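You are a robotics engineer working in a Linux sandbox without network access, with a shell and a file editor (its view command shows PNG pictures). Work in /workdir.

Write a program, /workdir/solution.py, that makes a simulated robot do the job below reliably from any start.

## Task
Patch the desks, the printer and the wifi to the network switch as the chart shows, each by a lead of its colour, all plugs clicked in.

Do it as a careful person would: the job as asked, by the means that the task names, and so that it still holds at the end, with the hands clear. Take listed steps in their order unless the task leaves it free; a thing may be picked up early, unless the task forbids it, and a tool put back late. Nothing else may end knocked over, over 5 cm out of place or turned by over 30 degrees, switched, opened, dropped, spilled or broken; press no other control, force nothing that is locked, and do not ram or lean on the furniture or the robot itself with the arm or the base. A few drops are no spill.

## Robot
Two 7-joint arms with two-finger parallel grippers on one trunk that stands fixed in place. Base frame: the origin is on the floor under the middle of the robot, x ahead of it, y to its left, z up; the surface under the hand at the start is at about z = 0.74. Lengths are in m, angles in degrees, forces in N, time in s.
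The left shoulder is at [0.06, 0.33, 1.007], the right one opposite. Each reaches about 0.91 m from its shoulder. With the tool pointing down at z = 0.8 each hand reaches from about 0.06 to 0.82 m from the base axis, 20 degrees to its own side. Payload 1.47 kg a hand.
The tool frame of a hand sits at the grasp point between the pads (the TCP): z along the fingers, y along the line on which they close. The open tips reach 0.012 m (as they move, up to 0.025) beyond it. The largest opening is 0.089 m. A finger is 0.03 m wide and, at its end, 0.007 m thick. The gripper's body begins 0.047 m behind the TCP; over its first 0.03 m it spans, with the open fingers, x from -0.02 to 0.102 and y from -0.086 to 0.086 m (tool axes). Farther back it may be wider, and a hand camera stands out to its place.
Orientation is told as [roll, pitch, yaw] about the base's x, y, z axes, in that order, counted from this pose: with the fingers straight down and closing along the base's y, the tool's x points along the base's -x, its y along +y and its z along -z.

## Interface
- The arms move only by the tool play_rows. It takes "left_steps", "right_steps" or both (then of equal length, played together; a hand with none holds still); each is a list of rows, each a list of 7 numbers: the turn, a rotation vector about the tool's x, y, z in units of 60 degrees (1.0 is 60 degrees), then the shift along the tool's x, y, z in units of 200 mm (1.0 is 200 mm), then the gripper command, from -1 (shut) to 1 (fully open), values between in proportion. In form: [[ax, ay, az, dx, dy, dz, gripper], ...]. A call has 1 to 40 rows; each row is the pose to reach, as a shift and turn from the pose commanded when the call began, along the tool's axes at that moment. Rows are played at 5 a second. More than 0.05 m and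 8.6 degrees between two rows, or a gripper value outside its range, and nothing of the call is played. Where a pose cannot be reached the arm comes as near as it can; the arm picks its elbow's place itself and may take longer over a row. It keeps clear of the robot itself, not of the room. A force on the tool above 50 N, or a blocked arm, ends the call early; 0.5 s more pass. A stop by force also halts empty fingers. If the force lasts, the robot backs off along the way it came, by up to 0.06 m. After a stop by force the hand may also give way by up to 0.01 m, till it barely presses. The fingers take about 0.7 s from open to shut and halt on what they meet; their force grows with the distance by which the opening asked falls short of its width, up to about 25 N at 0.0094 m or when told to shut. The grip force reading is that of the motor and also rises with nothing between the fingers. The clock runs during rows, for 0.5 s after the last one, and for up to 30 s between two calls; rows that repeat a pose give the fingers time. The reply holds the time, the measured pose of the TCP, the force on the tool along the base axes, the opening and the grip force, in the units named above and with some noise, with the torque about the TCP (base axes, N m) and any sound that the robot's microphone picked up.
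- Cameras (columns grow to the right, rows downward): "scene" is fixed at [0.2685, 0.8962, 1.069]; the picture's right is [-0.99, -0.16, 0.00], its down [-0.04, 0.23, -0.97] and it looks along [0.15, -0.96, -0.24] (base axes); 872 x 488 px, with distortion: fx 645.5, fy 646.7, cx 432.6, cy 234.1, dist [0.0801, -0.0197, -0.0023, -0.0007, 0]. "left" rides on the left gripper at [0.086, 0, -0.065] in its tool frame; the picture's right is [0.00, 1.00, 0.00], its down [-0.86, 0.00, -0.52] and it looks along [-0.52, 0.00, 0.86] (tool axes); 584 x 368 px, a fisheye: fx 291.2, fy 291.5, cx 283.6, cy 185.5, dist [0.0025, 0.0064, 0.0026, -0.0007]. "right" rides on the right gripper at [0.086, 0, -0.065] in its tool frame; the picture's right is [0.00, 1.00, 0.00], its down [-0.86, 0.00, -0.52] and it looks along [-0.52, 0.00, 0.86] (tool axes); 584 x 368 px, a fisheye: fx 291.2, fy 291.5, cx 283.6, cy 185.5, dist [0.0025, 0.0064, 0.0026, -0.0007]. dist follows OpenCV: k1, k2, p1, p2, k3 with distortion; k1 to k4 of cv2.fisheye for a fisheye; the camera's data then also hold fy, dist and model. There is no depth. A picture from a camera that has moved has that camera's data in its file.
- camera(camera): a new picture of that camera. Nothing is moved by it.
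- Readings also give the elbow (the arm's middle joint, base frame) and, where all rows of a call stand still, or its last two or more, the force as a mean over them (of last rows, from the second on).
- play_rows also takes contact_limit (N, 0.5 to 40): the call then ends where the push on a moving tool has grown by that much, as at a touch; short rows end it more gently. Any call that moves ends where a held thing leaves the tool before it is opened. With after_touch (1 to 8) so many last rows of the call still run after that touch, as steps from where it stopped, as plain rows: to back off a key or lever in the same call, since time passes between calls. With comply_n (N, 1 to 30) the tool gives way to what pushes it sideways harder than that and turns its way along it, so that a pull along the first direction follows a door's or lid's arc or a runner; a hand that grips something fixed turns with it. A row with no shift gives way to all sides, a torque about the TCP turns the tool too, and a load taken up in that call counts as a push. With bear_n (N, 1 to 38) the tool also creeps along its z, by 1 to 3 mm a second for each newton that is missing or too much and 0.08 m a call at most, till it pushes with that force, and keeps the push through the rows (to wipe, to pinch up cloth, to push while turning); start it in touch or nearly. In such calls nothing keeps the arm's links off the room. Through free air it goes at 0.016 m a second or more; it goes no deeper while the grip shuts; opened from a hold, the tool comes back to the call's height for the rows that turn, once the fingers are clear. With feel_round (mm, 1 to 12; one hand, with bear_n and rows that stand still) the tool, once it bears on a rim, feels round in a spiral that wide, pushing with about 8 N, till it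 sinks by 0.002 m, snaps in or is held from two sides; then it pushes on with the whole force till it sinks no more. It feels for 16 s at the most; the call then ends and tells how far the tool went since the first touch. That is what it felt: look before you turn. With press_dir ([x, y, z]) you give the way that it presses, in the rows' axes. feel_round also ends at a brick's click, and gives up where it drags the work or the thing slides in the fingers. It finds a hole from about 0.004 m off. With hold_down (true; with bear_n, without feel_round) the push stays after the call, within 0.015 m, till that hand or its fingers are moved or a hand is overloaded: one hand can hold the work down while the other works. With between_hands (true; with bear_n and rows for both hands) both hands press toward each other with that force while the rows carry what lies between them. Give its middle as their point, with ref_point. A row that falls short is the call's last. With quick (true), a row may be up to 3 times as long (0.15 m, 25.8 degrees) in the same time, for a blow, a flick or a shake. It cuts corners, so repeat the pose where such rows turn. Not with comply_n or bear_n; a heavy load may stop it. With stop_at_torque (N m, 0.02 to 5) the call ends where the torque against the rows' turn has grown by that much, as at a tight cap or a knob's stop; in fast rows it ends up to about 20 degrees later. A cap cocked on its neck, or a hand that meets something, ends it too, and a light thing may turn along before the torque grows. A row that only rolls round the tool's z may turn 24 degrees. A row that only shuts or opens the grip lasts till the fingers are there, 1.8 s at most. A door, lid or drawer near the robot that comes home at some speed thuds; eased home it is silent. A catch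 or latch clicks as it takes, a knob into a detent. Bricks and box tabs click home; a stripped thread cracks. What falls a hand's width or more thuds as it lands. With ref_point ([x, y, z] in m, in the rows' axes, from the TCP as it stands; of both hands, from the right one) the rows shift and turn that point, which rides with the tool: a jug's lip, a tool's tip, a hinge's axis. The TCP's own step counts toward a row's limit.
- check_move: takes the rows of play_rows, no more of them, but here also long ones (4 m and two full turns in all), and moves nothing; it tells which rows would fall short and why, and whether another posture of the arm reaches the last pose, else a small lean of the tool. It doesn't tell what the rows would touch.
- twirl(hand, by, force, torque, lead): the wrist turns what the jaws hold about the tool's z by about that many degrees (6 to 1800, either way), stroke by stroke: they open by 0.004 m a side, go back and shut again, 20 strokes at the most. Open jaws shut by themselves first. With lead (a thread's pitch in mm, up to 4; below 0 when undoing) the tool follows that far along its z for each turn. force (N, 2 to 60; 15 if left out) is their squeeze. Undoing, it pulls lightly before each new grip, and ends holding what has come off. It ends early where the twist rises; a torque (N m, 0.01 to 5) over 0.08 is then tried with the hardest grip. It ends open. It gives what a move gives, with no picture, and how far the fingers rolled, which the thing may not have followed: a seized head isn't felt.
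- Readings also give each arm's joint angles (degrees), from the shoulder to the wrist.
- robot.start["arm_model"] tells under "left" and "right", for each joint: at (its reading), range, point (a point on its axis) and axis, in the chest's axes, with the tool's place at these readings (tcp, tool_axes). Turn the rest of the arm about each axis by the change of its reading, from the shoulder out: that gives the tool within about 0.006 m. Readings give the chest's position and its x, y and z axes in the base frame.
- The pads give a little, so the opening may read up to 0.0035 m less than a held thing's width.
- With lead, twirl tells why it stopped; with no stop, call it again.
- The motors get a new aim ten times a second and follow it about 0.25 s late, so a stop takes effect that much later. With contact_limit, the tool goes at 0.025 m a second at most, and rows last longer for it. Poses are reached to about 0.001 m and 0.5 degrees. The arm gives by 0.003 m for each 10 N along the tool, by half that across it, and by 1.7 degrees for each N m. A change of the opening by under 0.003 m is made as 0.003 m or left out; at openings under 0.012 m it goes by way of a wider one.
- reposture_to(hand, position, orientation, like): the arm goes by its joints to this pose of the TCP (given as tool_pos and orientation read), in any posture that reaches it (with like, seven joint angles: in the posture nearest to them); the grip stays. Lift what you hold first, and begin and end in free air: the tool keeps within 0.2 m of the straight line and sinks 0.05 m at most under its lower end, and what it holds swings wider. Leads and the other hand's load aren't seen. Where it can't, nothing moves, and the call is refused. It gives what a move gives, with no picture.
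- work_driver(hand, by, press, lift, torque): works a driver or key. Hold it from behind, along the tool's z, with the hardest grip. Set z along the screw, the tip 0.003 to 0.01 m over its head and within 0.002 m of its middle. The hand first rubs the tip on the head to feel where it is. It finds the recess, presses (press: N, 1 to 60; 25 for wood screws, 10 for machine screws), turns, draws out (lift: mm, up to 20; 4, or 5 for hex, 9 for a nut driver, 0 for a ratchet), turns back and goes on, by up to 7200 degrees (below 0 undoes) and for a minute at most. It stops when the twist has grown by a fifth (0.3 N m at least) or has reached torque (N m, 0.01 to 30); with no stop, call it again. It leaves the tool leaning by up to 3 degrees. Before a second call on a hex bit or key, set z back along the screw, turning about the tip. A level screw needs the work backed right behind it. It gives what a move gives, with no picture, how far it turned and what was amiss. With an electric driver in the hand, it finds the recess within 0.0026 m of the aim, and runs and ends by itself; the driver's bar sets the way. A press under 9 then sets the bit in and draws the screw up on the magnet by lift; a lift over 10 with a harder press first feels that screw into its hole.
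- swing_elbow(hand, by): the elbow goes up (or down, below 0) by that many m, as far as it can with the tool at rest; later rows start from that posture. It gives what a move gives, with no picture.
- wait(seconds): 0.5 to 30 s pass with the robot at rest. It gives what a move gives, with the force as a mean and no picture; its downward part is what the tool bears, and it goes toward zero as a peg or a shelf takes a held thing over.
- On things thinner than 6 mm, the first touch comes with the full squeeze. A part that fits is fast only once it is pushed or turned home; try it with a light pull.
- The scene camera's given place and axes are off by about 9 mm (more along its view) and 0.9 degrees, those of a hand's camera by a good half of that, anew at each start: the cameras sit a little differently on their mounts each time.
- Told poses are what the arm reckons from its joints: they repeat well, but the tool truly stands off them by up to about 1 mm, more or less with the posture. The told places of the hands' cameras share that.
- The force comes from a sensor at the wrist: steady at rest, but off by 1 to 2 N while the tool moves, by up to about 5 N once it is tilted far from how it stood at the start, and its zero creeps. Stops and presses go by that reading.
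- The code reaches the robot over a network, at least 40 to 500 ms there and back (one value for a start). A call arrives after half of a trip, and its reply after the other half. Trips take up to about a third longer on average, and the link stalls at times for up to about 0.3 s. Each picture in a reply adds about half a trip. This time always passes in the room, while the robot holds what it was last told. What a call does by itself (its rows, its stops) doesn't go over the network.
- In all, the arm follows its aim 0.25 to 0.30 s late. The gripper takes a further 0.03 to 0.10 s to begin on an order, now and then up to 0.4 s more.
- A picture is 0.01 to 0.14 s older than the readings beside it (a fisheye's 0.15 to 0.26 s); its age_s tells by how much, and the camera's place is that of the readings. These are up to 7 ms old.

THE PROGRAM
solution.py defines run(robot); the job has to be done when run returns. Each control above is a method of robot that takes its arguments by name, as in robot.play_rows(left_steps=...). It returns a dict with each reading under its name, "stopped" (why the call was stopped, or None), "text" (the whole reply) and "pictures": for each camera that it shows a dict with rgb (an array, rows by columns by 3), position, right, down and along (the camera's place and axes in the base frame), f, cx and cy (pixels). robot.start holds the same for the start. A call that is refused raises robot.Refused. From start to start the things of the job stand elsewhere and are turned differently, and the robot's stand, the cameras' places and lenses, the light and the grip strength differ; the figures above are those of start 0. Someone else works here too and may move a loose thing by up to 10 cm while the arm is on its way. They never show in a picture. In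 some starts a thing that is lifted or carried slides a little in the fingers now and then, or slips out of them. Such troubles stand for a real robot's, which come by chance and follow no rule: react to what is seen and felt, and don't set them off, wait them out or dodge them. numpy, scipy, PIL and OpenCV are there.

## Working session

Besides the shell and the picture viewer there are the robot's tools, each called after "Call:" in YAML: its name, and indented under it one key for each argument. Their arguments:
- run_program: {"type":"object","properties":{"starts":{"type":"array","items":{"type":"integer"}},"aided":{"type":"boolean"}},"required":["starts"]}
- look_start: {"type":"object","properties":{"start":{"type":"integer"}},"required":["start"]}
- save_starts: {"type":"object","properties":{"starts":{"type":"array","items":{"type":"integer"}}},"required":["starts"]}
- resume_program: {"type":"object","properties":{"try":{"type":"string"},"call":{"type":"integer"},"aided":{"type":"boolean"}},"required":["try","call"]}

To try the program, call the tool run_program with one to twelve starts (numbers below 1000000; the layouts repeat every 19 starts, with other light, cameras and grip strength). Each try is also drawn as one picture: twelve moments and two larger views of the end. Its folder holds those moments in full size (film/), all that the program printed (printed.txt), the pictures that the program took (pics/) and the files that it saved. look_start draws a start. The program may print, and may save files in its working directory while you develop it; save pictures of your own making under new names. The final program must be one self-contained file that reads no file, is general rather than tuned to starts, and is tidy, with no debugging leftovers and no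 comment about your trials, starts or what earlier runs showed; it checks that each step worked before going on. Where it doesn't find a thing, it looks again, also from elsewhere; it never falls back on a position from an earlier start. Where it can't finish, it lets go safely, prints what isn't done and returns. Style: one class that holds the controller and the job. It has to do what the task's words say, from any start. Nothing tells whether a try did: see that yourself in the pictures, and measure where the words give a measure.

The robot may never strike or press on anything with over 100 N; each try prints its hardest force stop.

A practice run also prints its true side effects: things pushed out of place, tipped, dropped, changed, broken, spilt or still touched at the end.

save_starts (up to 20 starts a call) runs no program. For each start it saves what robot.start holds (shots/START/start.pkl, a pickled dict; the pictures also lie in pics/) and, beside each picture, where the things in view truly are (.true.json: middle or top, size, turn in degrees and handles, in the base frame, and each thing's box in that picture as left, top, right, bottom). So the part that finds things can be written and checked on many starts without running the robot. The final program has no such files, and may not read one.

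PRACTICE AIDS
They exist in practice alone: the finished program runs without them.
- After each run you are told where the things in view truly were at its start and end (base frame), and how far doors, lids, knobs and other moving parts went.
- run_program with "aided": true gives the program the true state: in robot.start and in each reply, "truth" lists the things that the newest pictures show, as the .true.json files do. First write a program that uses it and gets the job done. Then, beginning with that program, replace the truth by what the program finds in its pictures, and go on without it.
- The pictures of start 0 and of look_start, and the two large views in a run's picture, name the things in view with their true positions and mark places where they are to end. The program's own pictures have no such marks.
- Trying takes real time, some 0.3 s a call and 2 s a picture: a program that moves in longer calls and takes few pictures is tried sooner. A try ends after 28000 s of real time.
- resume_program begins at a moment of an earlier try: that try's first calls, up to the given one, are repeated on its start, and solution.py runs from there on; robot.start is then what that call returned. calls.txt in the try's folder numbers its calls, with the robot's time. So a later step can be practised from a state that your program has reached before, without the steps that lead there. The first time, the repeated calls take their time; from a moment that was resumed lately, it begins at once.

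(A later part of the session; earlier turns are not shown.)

```bash
cd /workdir && sed -n 1,380p src/e_job.py
```

```text
# ---------------------------------------------------------------- the controller and the job

class Patcher:
    """Moves the two arms and patches the leads.

    A tool pose is x, y, z, roll, pitch and yaw; its yaw counts on past half a turn.
    """

    def __init__(self, robot):
        self.robot, self.reply, self.sounds = robot, robot.start, ""
        self.pose = {hand: np.zeros(6) for hand in HANDS}
        self.pose = {hand: self.measured(hand) for hand in HANDS}
        self.opening = dict.fromkeys(HANDS, LOOK_OPENING)
        self.mounts = {hand: np.zeros(6) for hand in HANDS}
        self.boxes, self.middle, self.labels, self.jobs = {}, None, {}, []
        self.tried = []         # places of earlier grasps that did not patch a lead
        self.patience = 6       # how many more swings may be spent on undoing weaves
        self.in_hand = None     # where the lead that is being worked on was last laid

    # ------------------------------------------------------------ moving

    def measured(self, hand):
        pose = np.array([*self.reply[f"{hand}_tool_pos"], *self.reply[f"{hand}_orientation"]], float)
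        pose[5] = self.pose[hand][5] + wrap(pose[5] - self.pose[hand][5])
        return pose

    def force(self, hand):
        return np.array(self.reply[f"{hand}_ft_force"], float)

    def width(self, hand):
        return self.reply[f"{hand}_opening"]

    def row(self, hand, pose):
        axes = tool_axes(*self.pose[hand][3:])
        turn = Rotation.from_matrix(axes.T @ tool_axes(*pose[3:])).as_rotvec(degrees=True)
        shift = axes.T @ (pose[:3] - self.pose[hand][:3])
        return [*map(float, turn / 60), *map(float, shift / 0.2), 2 * self.opening[hand] / FULL_OPENING - 1]

    def move(self, routes, step=0.045, hold=1, pressing=False, **limits):
        """Take the hands through their poses in straight lines; false if they were stopped or fell short.

        Unless a hand is pressing, and so stands off its aim, its pose is then read anew.
        """
        stops = np.array([[self.pose[hand], *route, *route[-1:] * (max(map(len, routes.values())) - len(route))]
                          for hand, route in routes.items()]).swapaxes(0, 1)
        path = []
        for start, end in itertools.pairwise(stops):
            count = np.linalg.norm((end - start).reshape(-1, 2, 3), axis=-1) / [step, min(600 * step, 8)]
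            path += list(np.linspace(start, end, int(np.ceil(max(count.max(), 1))) + 1)[1:])
        path = np.array(path + path[-1:] * hold)
        self.sounds = ""
        for first in range(0, len(path), 20):
            parts = dict(zip(routes, path[first:first + 20].swapaxes(0, 1)))
            self.reply = self.robot.play_rows(
                **{f"{hand}_steps": [self.row(hand, pose) for pose in part] for hand, part in parts.items()}, **limits)
            self.sounds += " ".join(line for line in self.reply["text"].splitlines() if "heard" in line)
            for hand, part in parts.items():
                self.pose[hand] = part[-1]
            stopped = self.reply["stopped"] or "out of reach" in self.reply["text"]
            if stopped:
                break
        if stopped or not pressing:
            self.pose.update({hand: self.measured(hand) for hand in routes})
        return not stopped

    def go(self, hand, *route, **options):
        return self.move({hand: route}, **options)

    def travel(self, poses, **options):
        """Take the hands through free air, over the file rack if it is in the way; after a stop, up."""
        lines = {hand: np.linspace(self.pose[hand], pose, 16) for hand, pose in poses.items()}
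        blocked = [k for k, pose in enumerate(lines.get("right", [])) if self.middle is not None and self.in_rack(pose)]
        stops = [max(blocked[0] - 1, 0), min(blocked[-1] + 1, 15)] if blocked else []
        routes = {hand: [*(at_height(pose, PARKING_Z) if hand == "right" else pose for pose in line[stops]), line[-1]]
                  for hand, line in lines.items()}
        arrived = self.move(routes, **options)
        if self.reply["stopped"]:
            self.move({hand: [self.pose[hand] + [0, 0, 0.05, 0, 0, 0]] for hand in poses}, step=0.01)
        elbow = self.reply["right_elbow"]
        if self.middle is not None and elbow[1] < self.middle[1] + RACK[1, 1] + 0.05 and elbow[2] < PARKING_Z + 0.1:
            with contextlib.suppress(self.robot.Refused):
                self.reply = self.robot.swing_elbow(hand="right", by=0.15)
        return arrived

    def grip(self, hand, opening):
        self.opening[hand] = opening
        self.go(hand, self.pose[hand], hold=0, pressing=True)

    def holding(self, hand):
        return self.opening[hand] == 0 and self.width(hand) > 0.002

    def carry(self, routes):
        """Move gently among the leads; if something catches, go a little back and give false."""
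        for poses in zip(*routes.values()):
            starts = dict(self.pose)
            if not self.move({hand: [pose] for hand, pose in zip(routes, poses)}, step=0.02, hold=0, contact_limit=4):
                backs = {hand: starts[hand] - self.pose[hand] for hand in routes}
                self.move({hand: [self.pose[hand] + back * 0.02 / max(np.linalg.norm(back[:3]), 0.02)]
                           for hand, back in backs.items()}, step=0.01, hold=0)
                return False
        return True

    def rise(self, hand):
        """Take the empty hand up out of the leads, trying to each side if a cord clings to it."""
        for aside in (0, 90, -90, 180):
            if self.carry({hand: [at_height(self.pose[hand], max(self.pose[hand][2], CARRY_Z))]}):
                return
            pose = self.pose[hand] + [*(0.02 * direction(aside)), 0, 0, 0]
            if self.gripper_clear(pose):
                self.carry({hand: [pose]})

    def lower(self, hand, pose):
        """Go gently down to a pose, or till something is touched and then a little back."""
        route = [at_height(pose, min(pose[2] + above, self.pose[hand][2])) for above in (0.008, 0.0055, 0.0035, 0.0017)]
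        if not self.go(hand, *route, pose, step=0.004, hold=0, contact_limit=3):
            self.go(hand, self.pose[hand] + [0, 0, 0.0008, 0, 0, 0], hold=0)

    def parking(self, hand):
        return np.array([0.36, SIDE[hand] * 0.42, PARKING_Z, 0, 0, SIDE[hand] * 60])

    def park(self):
        """Take both hands aside and raise the elbows, which creep outward as the arms work."""
        self.move({hand: [at_height(self.pose[hand], max(self.pose[hand][2], TRAVEL_Z))] for hand in HANDS}, hold=0)
        if not any(self.travel({hand: self.parking(hand) for hand in HANDS}) for _ in range(3)):
            return
        for hand in HANDS:
            if np.abs(np.array(self.reply[f"{hand}_joint angles"])[[2, 4]]).max() > 15:
                pose = [*map(float, self.parking(hand))]
                with contextlib.suppress(self.robot.Refused):
                    self.reply = self.robot.reposture_to(hand=hand, position=pose[:3], orientation=pose[3:], like=ELBOW_UP)
                self.pose[hand] = self.measured(hand)

    def in_rack(self, pose):
        points = gripper_at(pose) - self.middle
        return np.all((points > RACK[0]) & (points < RACK[1]), axis=1).any()

    def gripper_clear(self, pose, margin=0.003):
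        """Whether the gripper keeps off the boxes and the file rack at a pose."""
        return not (self.in_rack(pose) or any(inside_box(box, gripper_at(pose), margin).any() for box in self.boxes.values()))

    def can_stand(self, hand, pose):
        """Whether a hand can go to a pose, beside the other one if that is holding a plug."""
        return (reaches(hand, pose) and self.gripper_clear(pose)
                and (not self.holding(OTHER[hand]) or hands_apart(hand, pose, self.pose[OTHER[hand]])))

    # ------------------------------------------------------------ looking

    def look(self, hand):
        view = make_view(self.robot.camera(camera=hand)["pictures"][hand], self.mounts[hand])
        view.hand, view.opening = hand, self.width(hand)
        return view

    def look_at_leads(self, hand):
        return add_layers(self.look(hand), self.boxes, self.middle, self.measured(hand))

    def camera_pose(self, centre, pitch, yaw=0.0):
        """The tool pose that puts the hand's camera at a place."""
        return np.array([*(centre - tool_axes(0, pitch, yaw) @ CAMERA_IN_TOOL), 0, pitch, yaw])

    def find_boxes(self):
        """Find the panel and the switch, calibrate the cameras on them and note their labels."""
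        for back, aside in ((0, 0), (0.06, 0.08), (0.06, -0.08), (0.12, 0)):
            self.move({hand: [[0.42 - back, 0.04 + aside + SIDE[hand] * 0.16, 0.96, 0, -30, 0]] for hand in HANDS}, hold=2)
            views = [self.look(hand) for hand in HANDS]
            matches, boxes = zip(*[find_box(view, BOX_OF[view.hand]) for view in views])
            if matches[0] < 0.7 or matches[1] < 0.4 or boxes[0][1] - boxes[1][1] < 0.9 * BOX_SIZE[1]:
                continue
            boxes = dict(zip(HANDS, boxes))
            for distance, pitch, yaw in ((0.20, -30, 0), (0.19, -25, 22), (0.19, -25, -15), (0.19, -5, 0)):
                sight = tool_axes(0, pitch - 20, yaw)[:, 2]
                self.move({hand: [self.camera_pose(boxes[hand][:3] - distance * sight, pitch, yaw)] for hand in HANDS}, hold=2)
                views += [self.look(hand) for hand in HANDS]
                if len(views) == 4:
                    boxes = {view.hand: find_box(view, BOX_OF[view.hand])[1] for view in views[2:]}
            boxes, mounts, agreed = calibrate(views, {BOX_OF[hand]: boxes[hand] for hand in HANDS}, self.mounts)
            if min(agreed.values()) >= 2 * PORTS:
                self.boxes, self.mounts = boxes, mounts
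                self.middle = (boxes["panel"][:3] + boxes["switch"][:3]) / 2 - PORT_HEIGHT * UP
                for hand, kind in BOX_OF.items():
                    close = [remount(view, mounts[hand]) for view in views[2:] if view.hand == hand]
                    self.labels[kind] = port_labels(close, boxes[kind], kind)
                return True
        return False

    def find_jobs(self):
        """Read the chart behind the boxes until two pictures agree."""
        readings = []
        for hand, aside, height, pitch in (("left", 0, 0.35, -54), ("left", 0.03, 0.34, -58), ("left", -0.03, 0.37, -50),
                                           ("right", 0, 0.35, -54), ("right", -0.03, 0.34, -58), ("right", 0.03, 0.37, -50)):
            self.travel({OTHER[hand]: self.parking(OTHER[hand])})
            self.travel({hand: np.array([*(self.middle + [-0.10, aside, height]), 0, pitch, 0])}, hold=2)
            jobs = read_chart(self.look(hand), self.middle, self.labels)
            if jobs and jobs in readings:
                self.jobs = jobs
                break
            readings.append(jobs)
        return bool(self.jobs)

    def map_from(self, views):
        arcs = [self.arc(job) for job in self.jobs if len(job.seated) == 2]
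        return map_bench(views, self.middle, arcs)

    def survey(self, attempt):
        """Map the leads from ten places over the bench, which shift from one attempt to the next."""
        shift = 0.02 * min(attempt, 1) * direction(135 * attempt) - [0.01, 0.01, 0] * np.sign([attempt] * 3)
        self.opening = dict.fromkeys(HANDS, LOOK_OPENING)
        self.park()
        views = []
        for x, y, pitch in ((-0.07, 0.35, 13), (-0.20, 0.25, -6), (-0.13, 0.13, 20), (-0.34, 0.13, 6), (-0.29, 0.31, 10)):
            poses = {}
            for hand in HANDS:
                for nearer in np.arange(0, 0.3, 0.01):
                    centre = self.middle + (shift + [x - nearer, y + nearer / 4, 0.29]) * [1, SIDE[hand], 1]
                    bearing = SIDE[hand] * heading_of(centre + [0.08, 0, 0] - SHOULDER * [1, SIDE[hand], 1])
                    poses[hand] = self.camera_pose(centre, pitch, SIDE[hand] * max(bearing + 12, 0))
                    if stretch(hand, poses[hand]) < REACH:
                        break
            self.travel(poses, hold=2)
            views += [self.look_at_leads(hand) for hand in HANDS]
        return self.map_from(views)

    def look_round(self, hand, pose):
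        """Map the surroundings of a grasp with one hand's camera."""
        poses = [self.camera_pose(np.array([*(pose[:2] + 0.085 * direction(pose[5] + side)[:2]), TABLE_Z + 0.23]), 0, pose[5])
                 - [*(0.04 * direction(pose[5])), 0, 0, 0] for side in (0, 60, 120, 180, -120, -60)]
        poses = [at_height(pose, TRAVEL_Z), *filter(functools.partial(self.can_stand, hand), poses)]
        views = []
        for k in np.unique(np.linspace(0, len(poses) - 1, 4).round().astype(int)):
            self.travel({hand: poses[k]}, hold=2)
            views.append(self.look_at_leads(hand))
        return self.map_from(views)

    def port(self, job, kind):
        return port_place(self.boxes[kind], job.ports[kind])

    def arc(self, job):
        return arc_outline([self.port(job, kind) for kind in self.boxes])

    def seated_pose(self, job, kind):
        heading = self.boxes[kind][3]
        return np.array([*(self.port(job, kind) - (NOSE_TIP - SEATED_DEPTH) * direction(heading)), 0, 0, heading])

    def seated_poses(self, colour):
        return [self.seated_pose(job, kind) for job in self.jobs if job.colour == colour for kind in job.seated]

    def check_seated(self, bench):
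        """Reopen the ports that are seen to have lost their plugs."""
        for job in self.jobs:
            for kind in list(job.seated):
                body = self.seated_pose(job, kind)[:3] + lattice([-0.008, -0.004, 0.0], [-0.003, 0.003], [0.0])
                sights = [colours_at(view, body) for view in bench.views if len(steep_part(view, body))]
                shown = [colours.sum(-1).mean() for colours, seen in sights if seen.all()]
                if len(shown) >= 2 and np.median(shown) < 0.25:
                    job.seated.remove(kind)

    def find_leads(self, bench):
        """The leads that are still to be patched; one that is seated at one end has its job."""
        leads = []
        for colour in range(len(COLOURS)):
            jobs = [job for job in self.jobs if job.colour == colour and len(job.seated) < 2]
            if not jobs:
                continue
            count = sum(2 - len(job.seated) for job in jobs)
            plugs = find_plugs(bench, colour, count, self.seated_poses(colour))
            anchors = [SimpleNamespace(colour=colour, pose=self.seated_pose(job, *job.seated), job=job) for job in jobs if job.seated]
            found = []
            for plug, other, sure in pair_plugs(bench, anchors + plugs, sum(plug.score > 0.45 for plug in plugs) == count):
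                lead = make_lead(bench, plug, other, sure)
                if hasattr(plug, "job"):
                    lead.job, lead.plugs = plug.job, {hand: other for hand in HANDS if BOX_OF[hand] not in plug.job.seated}
                if not hasattr(other, "job"):
                    found.append(lead)
            while len(found) < len(jobs) and not anchors and (ends := find_half(bench, plugs, found) or find_stray(bench, colour, found)):
                found.append(make_lead(bench, *ends, False))
            leads += found
        return leads

    # ------------------------------------------------------------ planning

    def ill_luck(self, pose):
        return 0.6 * sum(np.linalg.norm(pose[:2] - place) < 0.012 for place in self.tried)

    def stances(self, hand, place, heading, tilt=0):
        """The half turns and poses with which a hand can close on a thing lying along a heading."""
        for flip in (0, SIDE[hand] * 180):
            pose = np.array([*place, 0, tilt if flip else -tilt, wrap(heading) + flip])
            if self.can_stand(hand, pose):
                yield flip, pose

    def plan_grasp(self, bench, hand, plug, job, daring=1):
        """A hand's best grasp on a plug, or none if the fingers have no room."""
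        tilt = 0 if stretch(hand, self.seated_pose(job, BOX_OF[hand]) + [0, 0, GRIP_HEIGHT, 0, 0, 0]) < REACH else FAR_TILT
        grasps = []
        for back, back_cost in ((0.0085, 0), (0.0045, 0.15), (0.0125, 0.1)):
            place = plug.pose[:3] - back * direction(plug.pose[5]) + GRIP_HEIGHT * UP
            for (flip, pose), (opening, opening_cost) in itertools.product(
                    self.stances(hand, place, plug.pose[5], tilt), ((0.028, 0), (0.023, 0.1), (0.019, 0.3))):
                risk = clutter(bench, pose, opening, BODY[1]) / 150 + self.ill_luck(pose)
                if risk < daring:
                    grasps.append(SimpleNamespace(hand=hand, plug=plug, flip=flip, pose=pose, opening=opening, back=back, pitch=tilt,
                                                  cost=risk + back_cost + opening_cost + 0.4 * bool(flip)))
        return min(grasps, key=lambda grasp: grasp.cost, default=None)

    def plan_swing(self, first, second, bend):
        """The route that takes the first plug up and aside, its hand leaning out of the second one's way if it can."""
        hand, side = first.hand, SIDE[first.hand]
        route = [at_height(first.pose, SWING_Z) + [*(0.012 * direction(heading_of(bend - first.pose[:2]))), 0, 0, 0]]
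        coming = 0.8 * at_height(second.pose, TRAVEL_Z) + 0.2 * self.parking(second.hand)
        for angle in range(0, 91, 5):
            route.append(turned(route[0], bend, side * angle) - [0, 0, 0, 0, 0, 0.5 * side * angle])
            if route[-1][0] < self.middle[0] - TABLE_DEPTH + 0.01 or not self.can_stand(hand, route[-1]):
                return None
            for lean in (LEAN, LEAN / 2, 0):
                end = leaning(route[-1], first, lean)
                if (np.linalg.norm(end[:2] - second.pose[:2]) > SPREAD + 0.002 * (LEAN - lean) and self.can_stand(hand, end)
                        and all(hands_apart(second.hand, pose, end, 0.035) for pose in (second.pose, coming))):
                    return [route[0], route[len(route) // 2], end]
        return None

    def plan_pickup(self, bench, lead):
        """A grasp on each loose plug, and the first plug's swing."""
        job = self.job_for(lead)
        if lead.job:
            grasp = self.plan_grasp(bench, *next(iter(lead.plugs.items())), job)
            return grasp and SimpleNamespace(grasps=[grasp], swing=[], cost=grasp.cost)
        if not lead.sure or min(plan_at(bench, bench.off_arcs, plug.pose) for plug in lead.plugs.values()) < 0.01:
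            return None
        plans = []
        for hand, plug in lead.plugs.items():
            other = lead.plugs[OTHER[hand]]
            first = self.plan_grasp(bench, hand, plug, job)
            second = first and self.plan_grasp(without(bench, [plug]), OTHER[hand], other, job)
            swing = second and self.plan_swing(first, second, lead.bend)
            if swing:
                cost = (first.cost + second.cost + 2 * np.linalg.norm((swing[-1] - swing[0])[:2])
                        + 2 * underneath(crossings(bench, plug, other, -8)))
                plans.append(SimpleNamespace(grasps=[first, second], swing=swing, cost=cost))
        return min(plans, key=lambda plan: plan.cost, default=None)

    def holds_at(self, bench, place, heading, opening, core, index, cost):
        """Either hand's holds on a thing as wide as this core; among the patched leads they cost more."""
        for hand in HANDS:
            for flip, pose in self.stances(hand, place, heading):
                risk = (clutter(bench, pose, opening, core) / 120 + self.ill_luck(pose)
                        + 60 * max(0.025 - plan_at(bench, bench.off_arcs, pose), 0))
                yield SimpleNamespace(hand=hand, pose=pose, opening=opening, core=core, index=index,
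                                      cost=cost + risk + 0.3 * bool(flip) - 0.5 * SIDE[hand] * pose[1])

    def cord_holds(self, bench, colour, cord, indices):
        """The holds on a cord at those of these points where it is seen on the table."""
        heights = cord_heights(bench, colour, cord)
        for k in indices:
            if np.isnan(heights[k]) or cord[k, 0] < bench.edge:
                continue
            heading = heading_of(cord[k - 2] - cord[k + 2])
            bend = abs(wrap(heading_of(cord[k - 3] - cord[k]) - heading_of(cord[k] - cord[k + 3])))
            for opening, aside in ((0.02, 0), (0.014, 0), (0.014, 0.0025), (0.014, -0.0025)):
                place = [*cord[k], max(heights[k] - 0.005, TABLE_Z - 0.001) + TIP_LENGTH] + aside * direction(heading + 90)
                yield from self.holds_at(bench, place, heading, opening, 0.008, k, bend / 60 + 30 * (0.01 - opening / 2 + abs(aside)))

    def plug_holds(self, bench, plug):
        """The holds on the body of a plug that is well seen."""
        for ahead in (0, 0.008, 0.016) if plug.score > 0.55 else ():
            place = plug.pose[:3] + ahead * direction(plug.pose[5]) + GRIP_HEIGHT * UP
            yield from self.holds_at(bench, place, plug.pose[5], 0.022, 0.016, -1, 0.9 + 15 * ahead)

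    def awkwardness(self, plugs, bend):
        """How ill plugs at these poses would lie for the two hands, with some allowance for their lying otherwise."""
        cost, grasps = 0.0, []
        for hand, plug in plugs.items():
            place, side = np.array([*plug[:2], TABLE_Z + BODY[2] / 2 + GRIP_HEIGHT]), SIDE[hand]
            stance = next(self.stances(hand, place, plug[5]), None)
            if stance:
                grasps.append(SimpleNamespace(hand=hand, flip=stance[0], pose=stance[1]))
                cost += 0.4 * bool(stance[0]) + 0.8 * (not reaches(hand, stance[1] + [0.015, -side * 0.02, 0, 0, 0, -side * 15]))
            else:
                handy = self.middle + [-0.22, side * 0.12, 0]
                cost += 2 + 8 * np.linalg.norm((place - handy)[:2]) + abs(wrap(plug[5] - side * 30)) / 60
```

```bash
cd /workdir && sed -n 381,760p src/e_job.py
```

```text
        orders = sum(bool(self.plan_swing(*order, bend)) for order in (grasps, grasps[::-1])) if len(grasps) == 2 else 0
        return cost + [2.5, 0.3, 0][orders]

    def best_holds(self, bench, lead, part):
        """The best hold of each kind by a lead's bend, or at one of its plugs; of crossed legs, the upper one is to be moved."""
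        if part == "bend":
            cord, best, indices = lead.cord, len(lead.cord) / 2, range(21, len(lead.cord) - 21, 2)
        else:
            cord, best, indices = lead.plugs[part].cord, 0, range(3, 14, 2)
        holds, pinned = list(self.cord_holds(bench, lead.colour, cord, indices)), 0
        if part != "bend":
            holds += self.plug_holds(bench, lead.plugs[part])
            crossed = spread_of([plug.pose for plug in lead.plugs.values()], lead.bend) < 0
            pinned = (12 if crossed else 2) * underneath(crossings(bench, lead.plugs[part], lead.plugs[OTHER[part]], -8))
        for hold in holds:
            hold.cost += (0.05 if part == "bend" else 0.1) * abs(hold.index - best) + pinned
        holds.sort(key=lambda hold: -hold.cost)
        return [*{(hold.hand, hold.pose[5] // 60, hold.index < best): hold for hold in holds}.values()]

    def barred(self, bench, lead, hand):
        """Whether a hand can reach its plug of a lead but finds no room for its fingers."""
        plug = lead.plugs[hand]
        return (any(self.stances(hand, plug.pose[:3] + GRIP_HEIGHT * UP, plug.pose[5]))
                and not self.plan_grasp(without(bench, [lead.plugs[OTHER[hand]]]), hand, plug, self.job_for(lead)))

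    def plan_move(self, bench, lead, others):
        """How to move a lead that cannot be picked up: draw it from under the patched ones, or swing a plug to its hand."""
        room = room_plan(without(bench, lead.plugs.values()), others)
        moves = [*draws(lead)] + [move for part, plug in lead.plugs.items() for move in swings(lead, part)
                                  if plan_at(bench, bench.off_arcs, np.vstack([plug.pose[:2], plug.cord])).min() > 0]
        holds = {part: self.best_holds(bench, lead, part) for part in ("bend", *HANDS)}
        barred = [hand for hand in HANDS if self.barred(bench, lead, hand)]
        for move in moves:
            move.undone = lead.woven and lead.woven - weave_after(lead, move)
            move.cost += move_cost(bench, room, lead, move) - move.undone - 12 * (move.undone > 0)
            left_barred = sum(np.linalg.norm((move.plugs[hand] - lead.plugs[hand].pose)[:2]) < 0.02 for hand in barred)
            move.cost += 4 * (0 < left_barred == len(barred))
        best = SimpleNamespace(cost=50, route=None)
        for move, hold in sorted([(move, hold) for move in moves for hold in holds[move.part]],
                                 key=lambda pair: pair[0].cost + pair[1].cost):
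            if move.cost + hold.cost > best.cost:
                break
            route = [turned(hold.pose, lead.bend, part * move.turn) + [*(part * move.shift), move.lift, 0, 0, 0]
                     for part in (0, 0.5, 1)]
            if all(self.can_stand(hold.hand, pose) for pose in [*route, at_height(route[-1], TABLE_Z + TIP_LENGTH)]):
                cost = move.cost + hold.cost + (move.undone <= 0 and self.awkwardness(move.plugs, lead.bend + move.shift))
                if cost < best.cost:
                    best = SimpleNamespace(cost=cost, hold=hold, route=route, move=move)
        return best if best.route else None

    def job_for(self, lead):
        """A lead's own job, or else the widest open one of its colour, whose cord will cover least."""
        jobs = [job for job in self.jobs if job.colour == lead.colour and not job.seated]
        return lead.job or max(jobs, key=lambda job: np.ptp(self.arc(job)[:, 1]), default=None)

    def rank(self, bench, leads):
        """Order the leads from the top down; first the one in hand, then those that would be worst off under patched cords."""
        off_zone = distances(bench, zone_plan(bench, [self.arc(job) for job in self.jobs]))
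        under = np.zeros((len(leads), len(leads)))
        for k, lead in enumerate(leads):
            met = [crossings(bench, lead, other) if other is not lead else [] for other in leads]
            weaves = [weave(crossed) if self.patience > 0 else 0 for crossed in met]
            lead.crossed, lead.woven = [pair for pair in zip(leads, met) if pair[1]], sum(weaves)
            under[k] = np.where(weaves, 0, [underneath(essential(crossed)) + 0.3 * underneath(crossed) for crossed in met])
        beneath = np.clip(2 * (under - under.T) - 0.5, 0, 1)
        urgencies = np.zeros(len(leads))
        for k, lead in enumerate(leads):
            exposed = min(plan_at(bench, off_zone, plug.pose) for plug in lead.plugs.values()) < 0.02
            trapped = plan_at(bench, off_zone, lead.bend) < 0.02
            span = np.ptp(self.arc(self.job_for(lead))[:, 1])
            urgencies[k] = max(6 * trapped, exposed * (1.75 + 5 * span), 3 * (lead.bend[0] < bench.edge - 0.04))
        for k, lead in enumerate(leads):
            lead.pickup = self.plan_pickup(bench, lead)
            in_hand = self.in_hand is not None and np.linalg.norm(lead.cord - self.in_hand, axis=1).min() < 0.025
            lead.cost = ((lead.pickup.cost if lead.pickup else 0) - 50 * bool(lead.job) - 4 * in_hand
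                         + 10 * beneath[k].sum() + 6 * bool(lead.woven)
                         - urgencies[k] - (beneath[:, k] * urgencies).max()
                         + 0.7 * sum(np.linalg.norm(lead.cord - place, axis=1).min() < 0.012 for place in self.tried))
        return sorted(leads, key=lambda lead: lead.cost)

    # ------------------------------------------------------------ handling

    def approach(self, hand, pose, opening):
        """Bring a hand over a pose while the other one, if empty, keeps aside."""
        self.opening[hand] = opening
        poses = {other: self.parking(other) for other in HANDS if not self.holding(other)}
        above = at_height(pose, max(pose[2] + 0.07, TABLE_Z + 0.105))
        if not (self.travel({**poses, hand: at_height(pose, TRAVEL_Z)}, hold=0) and self.go(hand, above, hold=2)):
            return False
        miss = self.pose[hand] - above
        return np.linalg.norm(miss[:3]) < 0.006 and np.linalg.norm(miss[3:]) < 3

    def take(self, hand, pose):
        """Come down round a thing and shut the fingers; give the width held, or zero if stopped too high."""
        self.lower(hand, pose)
        if self.pose[hand][2] > pose[2] + 0.004:
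            return 0.0
        self.grip(hand, 0.0)
        return self.width(hand)

    def let_go(self, hand, opening):
        self.grip(hand, opening)
        self.rise(hand)

    def put_down(self, hand):
        """Lower what a hand holds where it is, and let go."""
        if self.holding(hand):
            self.lower(hand, at_height(self.pose[hand], TABLE_Z + TIP_LENGTH + 0.002))
        self.in_hand = self.pose[hand][:2]
        self.grip(hand, self.width(hand) + 0.01)
        self.carry({hand: [self.pose[hand] + [0, 0, 0.018, 0, 0, 0]]})
        self.let_go(hand, 0.055)

    def tip_over(self, hand):
        """Roll a held plug that lies on its side, now one way and now the other, and let it drop onto its face."""
        start = self.pose[hand]
        plug = np.array([*start[:2], TABLE_Z + 0.03])
        for roll in np.array([1, -1, 0.8, -0.8]) * (65 if len(self.tried) % 2 else -65):
            route = [np.array([*(plug - GRIP_HEIGHT * tool_axes(part * roll, *start[4:])[:, 2]), part * roll, *start[4:]])
                     for part in (0, 0.5, 1)]
            if all(self.can_stand(hand, pose) for pose in route):
                self.carry({hand: route})
                self.grip(hand, 0.03)
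                self.carry({hand: [self.pose[hand] + [0, 0, 0.05, 0, 0, 0], at_height(start, CARRY_Z)]})
                break

    def pick(self, bench, grasp):
        """Check from above that a plug is still there, and grip it; note its place in the hand."""
        hand, plug = grasp.hand, grasp.plug
        if not self.approach(hand, grasp.pose, grasp.opening):
            return False
        view = self.look_at_leads(hand)
        found = fit_plug([view, *bench.views], plug.colour, plug.pose, 0.6, 5).pose
        if plug_scores([view], plug.colour, found[None])[0] < 0.3:
            return False
        if found[2] < TABLE_Z + 0.0075:
            found[2], found[4] = TABLE_Z + BODY[2] / 2, 0.0
        turn = wrap(found[5] - plug.pose[5])
        pose = np.array([*(found[:3] - grasp.back * direction(found[5]) + GRIP_HEIGHT * UP), *grasp.pose[3:5], grasp.pose[5] + turn])
        self.go(hand, at_height(pose, self.pose[hand][2] - 0.015), hold=0)
        width = self.take(hand, pose)
        if 0.0151 < width < 0.019:      # gripped aslant; a deeper grip sets it straight
            self.grip(hand, width + 0.005)
            width = self.take(hand, at_height(pose, max(pose[2] - 0.003, TABLE_Z + TIP_LENGTH + 0.002)))
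        if not 0.0134 < width < 0.0165:
            if 0.011 < width < 0.0134:
                self.tip_over(hand)
            self.tried.append(pose[:2])
            self.let_go(hand, grasp.opening)
            return False
        offset = (found[:3] - self.measured(hand)[:3]) @ plug_axes(np.array([0, 0, 0, 0, -grasp.pitch, found[5]]))
        grasp.ahead, grasp.below, grasp.rests = offset[0], -offset[2], [at_height(pose, SWING_Z)]
        return True

    def find_partner(self, grasp, others):
        """Map the second plug of a lead anew, as the first one may have dragged it along, but not up to another lead's."""
        colour, place = grasp.plug.colour, grasp.plug.pose[:2]
        bench = self.look_round(grasp.hand, grasp.pose)
        radius = min([0.11, *(0.6 * np.linalg.norm(other.pose[:2] - place) for other in others if other.colour == colour)])
        plugs = [plug for plug in find_plugs(bench, colour, 3, self.seated_poses(colour))
                 if np.linalg.norm(plug.pose[:2] - place) < radius]
        add_plugs(bench, others)
        return bench, min(plugs, key=lambda plug: np.linalg.norm(plug.pose[:2] - place), default=None)

    def pick_up(self, bench, plan, job, others):
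        """Take each loose plug of a lead in its hand; give the grasps that were made."""
        first, second = plan.grasps[0], plan.grasps[-1]
        if not self.pick(bench, first):
            return []
        if first is second:
            return [first]
        first.rests = np.linspace(plan.swing[0], leaning(plan.swing[2], first, 0), 9)
        further = leaning(plan.swing[-1] + 0.4 * (plan.swing[-1] - plan.swing[-2]), first, 2 * LEAN)
        for route in (plan.swing, [further] if self.can_stand(first.hand, further) else []):
            if not (route and self.carry({first.hand: route}) and self.holding(first.hand)):
                break
            near, plug = self.find_partner(second, others)
            grasp = plug and self.plan_grasp(near, second.hand, plug, job, daring=3)
            if grasp and self.pick(near, grasp):
                return [first, grasp]
            self.go(second.hand, at_height(self.pose[second.hand], TRAVEL_Z))
        return [first]

    def aiming(self, grasp, job, aim):
        """The tool pose that gives the held plug an aim at its port."""
        kind = BOX_OF[grasp.hand]
        heading = self.boxes[kind][3]
        nose = self.port(job, kind) + plug_axes(np.array([0, 0, 0, 0, 0, heading])) @ aim[:3]
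        axes = plug_axes(np.array([0, 0, 0, aim[3], aim[4] - grasp.pitch, heading]))
        pitch = np.radians(grasp.pitch)
        place = nose - axes @ [grasp.ahead + NOSE_TIP * np.cos(pitch), 0, -grasp.below - NOSE_TIP * np.sin(pitch)]
        sign = -1 if grasp.flip else 1
        return np.array([*place, sign * aim[3], sign * (aim[4] - grasp.pitch), heading + grasp.flip])

    def push(self, grasp, job, aim):
        """Push the held plug into its port, rocking it if it binds; give its depth, infinite at the click."""
        hand = grasp.hand
        start = self.aiming(grasp, job, aim - 0.004 * INWARD)
        self.go(hand, start, step=0.005)
        rest, give = self.force(hand), np.zeros(5)
        depth, reached, rock, rocks = 0.008, 0.006, 0, [2.5, -2.5, 5, -5, 0, 0, 0]
        while rocks:
            pose = self.aiming(grasp, job, aim + give + [depth, 0, 0, 0, rock] - (depth - reached) * SAG)
            moved = self.go(hand, pose, step=0.004, hold=0, pressing=True)
            if "snap" in self.sounds:
                return np.inf
            load, reached = self.force(hand) - rest, self.measured(hand)[0] - start[0] - 0.004
            if not moved or reached > SEATED_DEPTH + 0.005 or (-load[0] > 10 and reached < 0.0055):
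                break
            if -load[0] > 14:
                rock = rocks.pop(0)
            limit = 18 if reached < CATCH_DEPTH else 24 if len(rocks) > 3 else 34
            depth += min(0.003, (limit + load[0]) / 2000)
            give[1:3] += load[1:] * 0.0002
        self.go(hand, self.measured(hand), start, step=0.004, hold=0)
        return reached

    def push_home(self, grasp, job):
        """Try aims around the one that took the held plug deepest, until it clicks."""
        best, deepest, tried = np.array([0, 0, 0.0005, 0, 0]), -np.inf, []
        for _ in SEARCH:
            aim = next(aim for aim in best + SEARCH if not any(np.allclose(aim, other) for other in tried))
            if not self.gripper_clear(self.aiming(grasp, job, aim + (SEATED_DEPTH - 0.002) * INWARD), 0.0):
                depth = 0.0
            elif (depth := self.push(grasp, job, aim)) > SEATED_DEPTH + 0.005 or self.width(grasp.hand) < 0.011:
                return depth == np.inf
            if depth > deepest + 0.0007:
                best, deepest = aim, depth
            tried.append(aim)
        return False

    def present(self, grasps, job):
        """Lift the held lead, away from the table's edge and over the others, and bring its plugs before their ports."""
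        poses = {grasp.hand: self.aiming(grasp, job, np.zeros(5)) for grasp in grasps}
        inward = max(0, *(self.middle[0] - TABLE_DEPTH + 0.13 - self.pose[hand][0] for hand in poses))
        if not (all(map(self.holding, poses)) and self.carry({
                hand: [at_height(self.pose[hand], SWING_Z + 0.015), at_height(self.pose[hand], TRAVEL_Z) + [inward, 0, 0, 0, 0, 0]]
                for hand in poses})):
            return False
        if len(grasps) == 2 and not (self.carry({hand: [at_height(self.pose[hand], HANGING_Z)] for hand in poses}) and self.travel(
                {hand: at_height(pose - [0.16, 0, 0, 0, 0, 0], HANGING_Z) for hand, pose in poses.items()}, step=0.025)):
            return False
        return self.carry({hand: [at_height(pose - [0.024, 0, 0, 0, 0, 0], CARRY_Z)] for hand, pose in poses.items()})

    def insert(self, grasp, job):
        """Look how a plug lies in the hand, seat it, and let go of it."""
        hand = grasp.hand
        if not grasp.flip:
            self.go(hand, self.pose[hand], hold=0)
            plug_in_hand(self.look(hand), self.measured(hand), grasp)
        ready = self.aiming(grasp, job, -0.009 * INWARD)
        if not (self.gripper_clear(ready) and self.carry({hand: [at_height(ready, ready[2] + 0.02)]})):
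            return False
        self.lower(hand, ready)
        if self.pose[hand][2] > ready[2] + 0.004 or not self.push_home(grasp, job):
            self.carry({hand: [at_height(ready - [0.005, 0, 0, 0, 0, 0], CARRY_Z)]})
            return False
        job.seated.add(BOX_OF[hand])
        self.go(hand, self.measured(hand), hold=0, pressing=True)
        self.let_go(hand, 0.021)
        return True

    def front_rests(self, grasp, job):
        """Poses over the front of the table to which a held plug can go with its lead's other end seated."""
        hand, side = grasp.hand, SIDE[grasp.hand]
        poses = [np.array([self.middle[0] - 0.255, self.port(job, BOX_OF[OTHER[hand]])[1] + side * aside, SWING_Z,
                           0, 0, side * 60 + grasp.flip]) for aside in np.linspace(0.12, 0.26, 8)]
        return [pose for pose in poses if reaches(hand, pose)] or poses[-1:]

    def lay_aside(self, bench, grasps):
        """Take the empty hands away and lay each plug that is still held on the roomiest of its resting places."""
        for hand in HANDS:
            if not self.holding(hand):
                self.let_go(hand, 0.021)
                self.go(hand, at_height(self.pose[hand], max(self.pose[hand][2], TRAVEL_Z)), hold=0)
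                self.travel({hand: self.parking(hand)})
        held, room, routes = [grasp for grasp in grasps if self.holding(grasp.hand)], room_plan(bench), {}
        for grasp in held:
            start = self.pose[grasp.hand]
            rest = grasp.rests[cramp(bench, room, np.array(grasp.rests)[:, [0, 1, 5]] - [0, 0, grasp.flip]).argmin()]
            routes[grasp.hand] = [*(at_height(pose, HANGING_Z if len(held) == 2 else start[2]) for pose in (start, rest)), rest]
        if routes and not self.carry(routes):
            self.carry({hand: route[-1:] for hand, route in routes.items()})
        for hand in routes:
            self.put_down(hand)

    def patch_lead(self, bench, lead, others):
        """Take a lead up by its plugs and seat them."""
        job = self.job_for(lead)
        grasps = self.pick_up(bench, lead.pickup, job, seen_plugs(others))
        if len(grasps) == len(lead.plugs) and self.present(grasps, job):
            for grasp in grasps:
                if not (all(self.holding(g.hand) or BOX_OF[g.hand] in job.seated for g in grasps) and self.insert(grasp, job)):
                    break
        if len(job.seated) == 2:
            self.in_hand = None
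            return
        self.tried += [grasp.pose[:2] for grasp in lead.pickup.grasps]
        for grasp in grasps if job.seated else ():
            grasp.rests = self.front_rests(grasp, job)
        self.lay_aside(without(bench, lead.plugs.values()), grasps)

    def drag(self, plan):
        """Take a lead by its cord along a route, and lay it down."""
        hand, pose = plan.hold.hand, plan.hold.pose
        self.tried.append(pose[:2])
        self.patience -= plan.move.undone > 0
        if self.approach(hand, pose, plan.hold.opening):
            if 0.001 < plan.hold.core - self.take(hand, pose) < 0.006:
                self.carry({hand: plan.route})
                self.put_down(hand)
            else:
                self.let_go(hand, plan.hold.opening)

    def unplug(self, bench, job):
        """Take out the one seated plug of a lead whose other plug cannot be got at."""
        hand = next(hand for hand in HANDS if BOX_OF[hand] in job.seated)
        pose = self.seated_pose(job, BOX_OF[hand]) + [-0.0085, 0, GRIP_HEIGHT, 0, 0, 0]
        if self.approach(hand, pose, 0.021) and self.take(hand, pose) > 0.011:
            self.go(hand, pose - [0.035, 0, 0, 0, 0, 0], step=0.004)
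            if self.holding(hand):
                job.seated.clear()
        grasp = SimpleNamespace(hand=hand, flip=0)
        grasp.rests = self.front_rests(grasp, job)
        if job.seated:
            self.grip(hand, 0.021)
        self.lay_aside(bench, [grasp])

    # ------------------------------------------------------------ the job

    def advance(self, bench):
        """Patch a lead, or bring one to where that can be done; false if there is no need or no way."""
        self.check_seated(bench)
        leads = [lead for lead in self.find_leads(bench) if self.job_for(lead)]
        add_plugs(bench, seen_plugs(leads))
        options = []
        for lead in self.rank(bench, leads):
            if options and lead.cost > min(options)[0] and not lead.woven:
                continue
            others = [other for other in leads if other is not lead]
            if lead.pickup:
                options.append((lead.cost, len(options), functools.partial(self.patch_lead, bench, lead, others)))
            elif lead.job:
                options.append((lead.cost, len(options), functools.partial(self.unplug, bench, lead.job)))
            if (lead.woven or not lead.pickup) and not lead.job and (plan := self.plan_move(bench, lead, others)):
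                options.append((lead.cost + plan.cost, len(options), functools.partial(self.drag, plan)))
        if options:
            min(options)[2]()
        return bool(options)

    def patch(self):
        """Work through the chart, surveying the bench before each move and after the last."""
        fruitless = 0
        for _ in range(8 * len(self.jobs)):
            fruitless = 0 if self.advance(self.survey(fruitless)) else fruitless + 1
            if fruitless > 5 or (fruitless and all(len(job.seated) == 2 for job in self.jobs)):
                break

    def run(self):
        if not self.find_boxes():
            print("Not done: the panel and the switch were not found.")
        elif not self.find_jobs():
            print("Not done: the chart could not be read.")
        else:
            self.patch()
        self.park()
        for job in self.jobs:
            if len(job.seated) < 2:
                print(f"Not done: the {COLOURS[job.colour]} lead from panel port {job.ports['panel'] + 1} "
                      f"to switch port {job.ports['switch'] + 1}.")


def run(robot):
    Patcher(robot).run()
```

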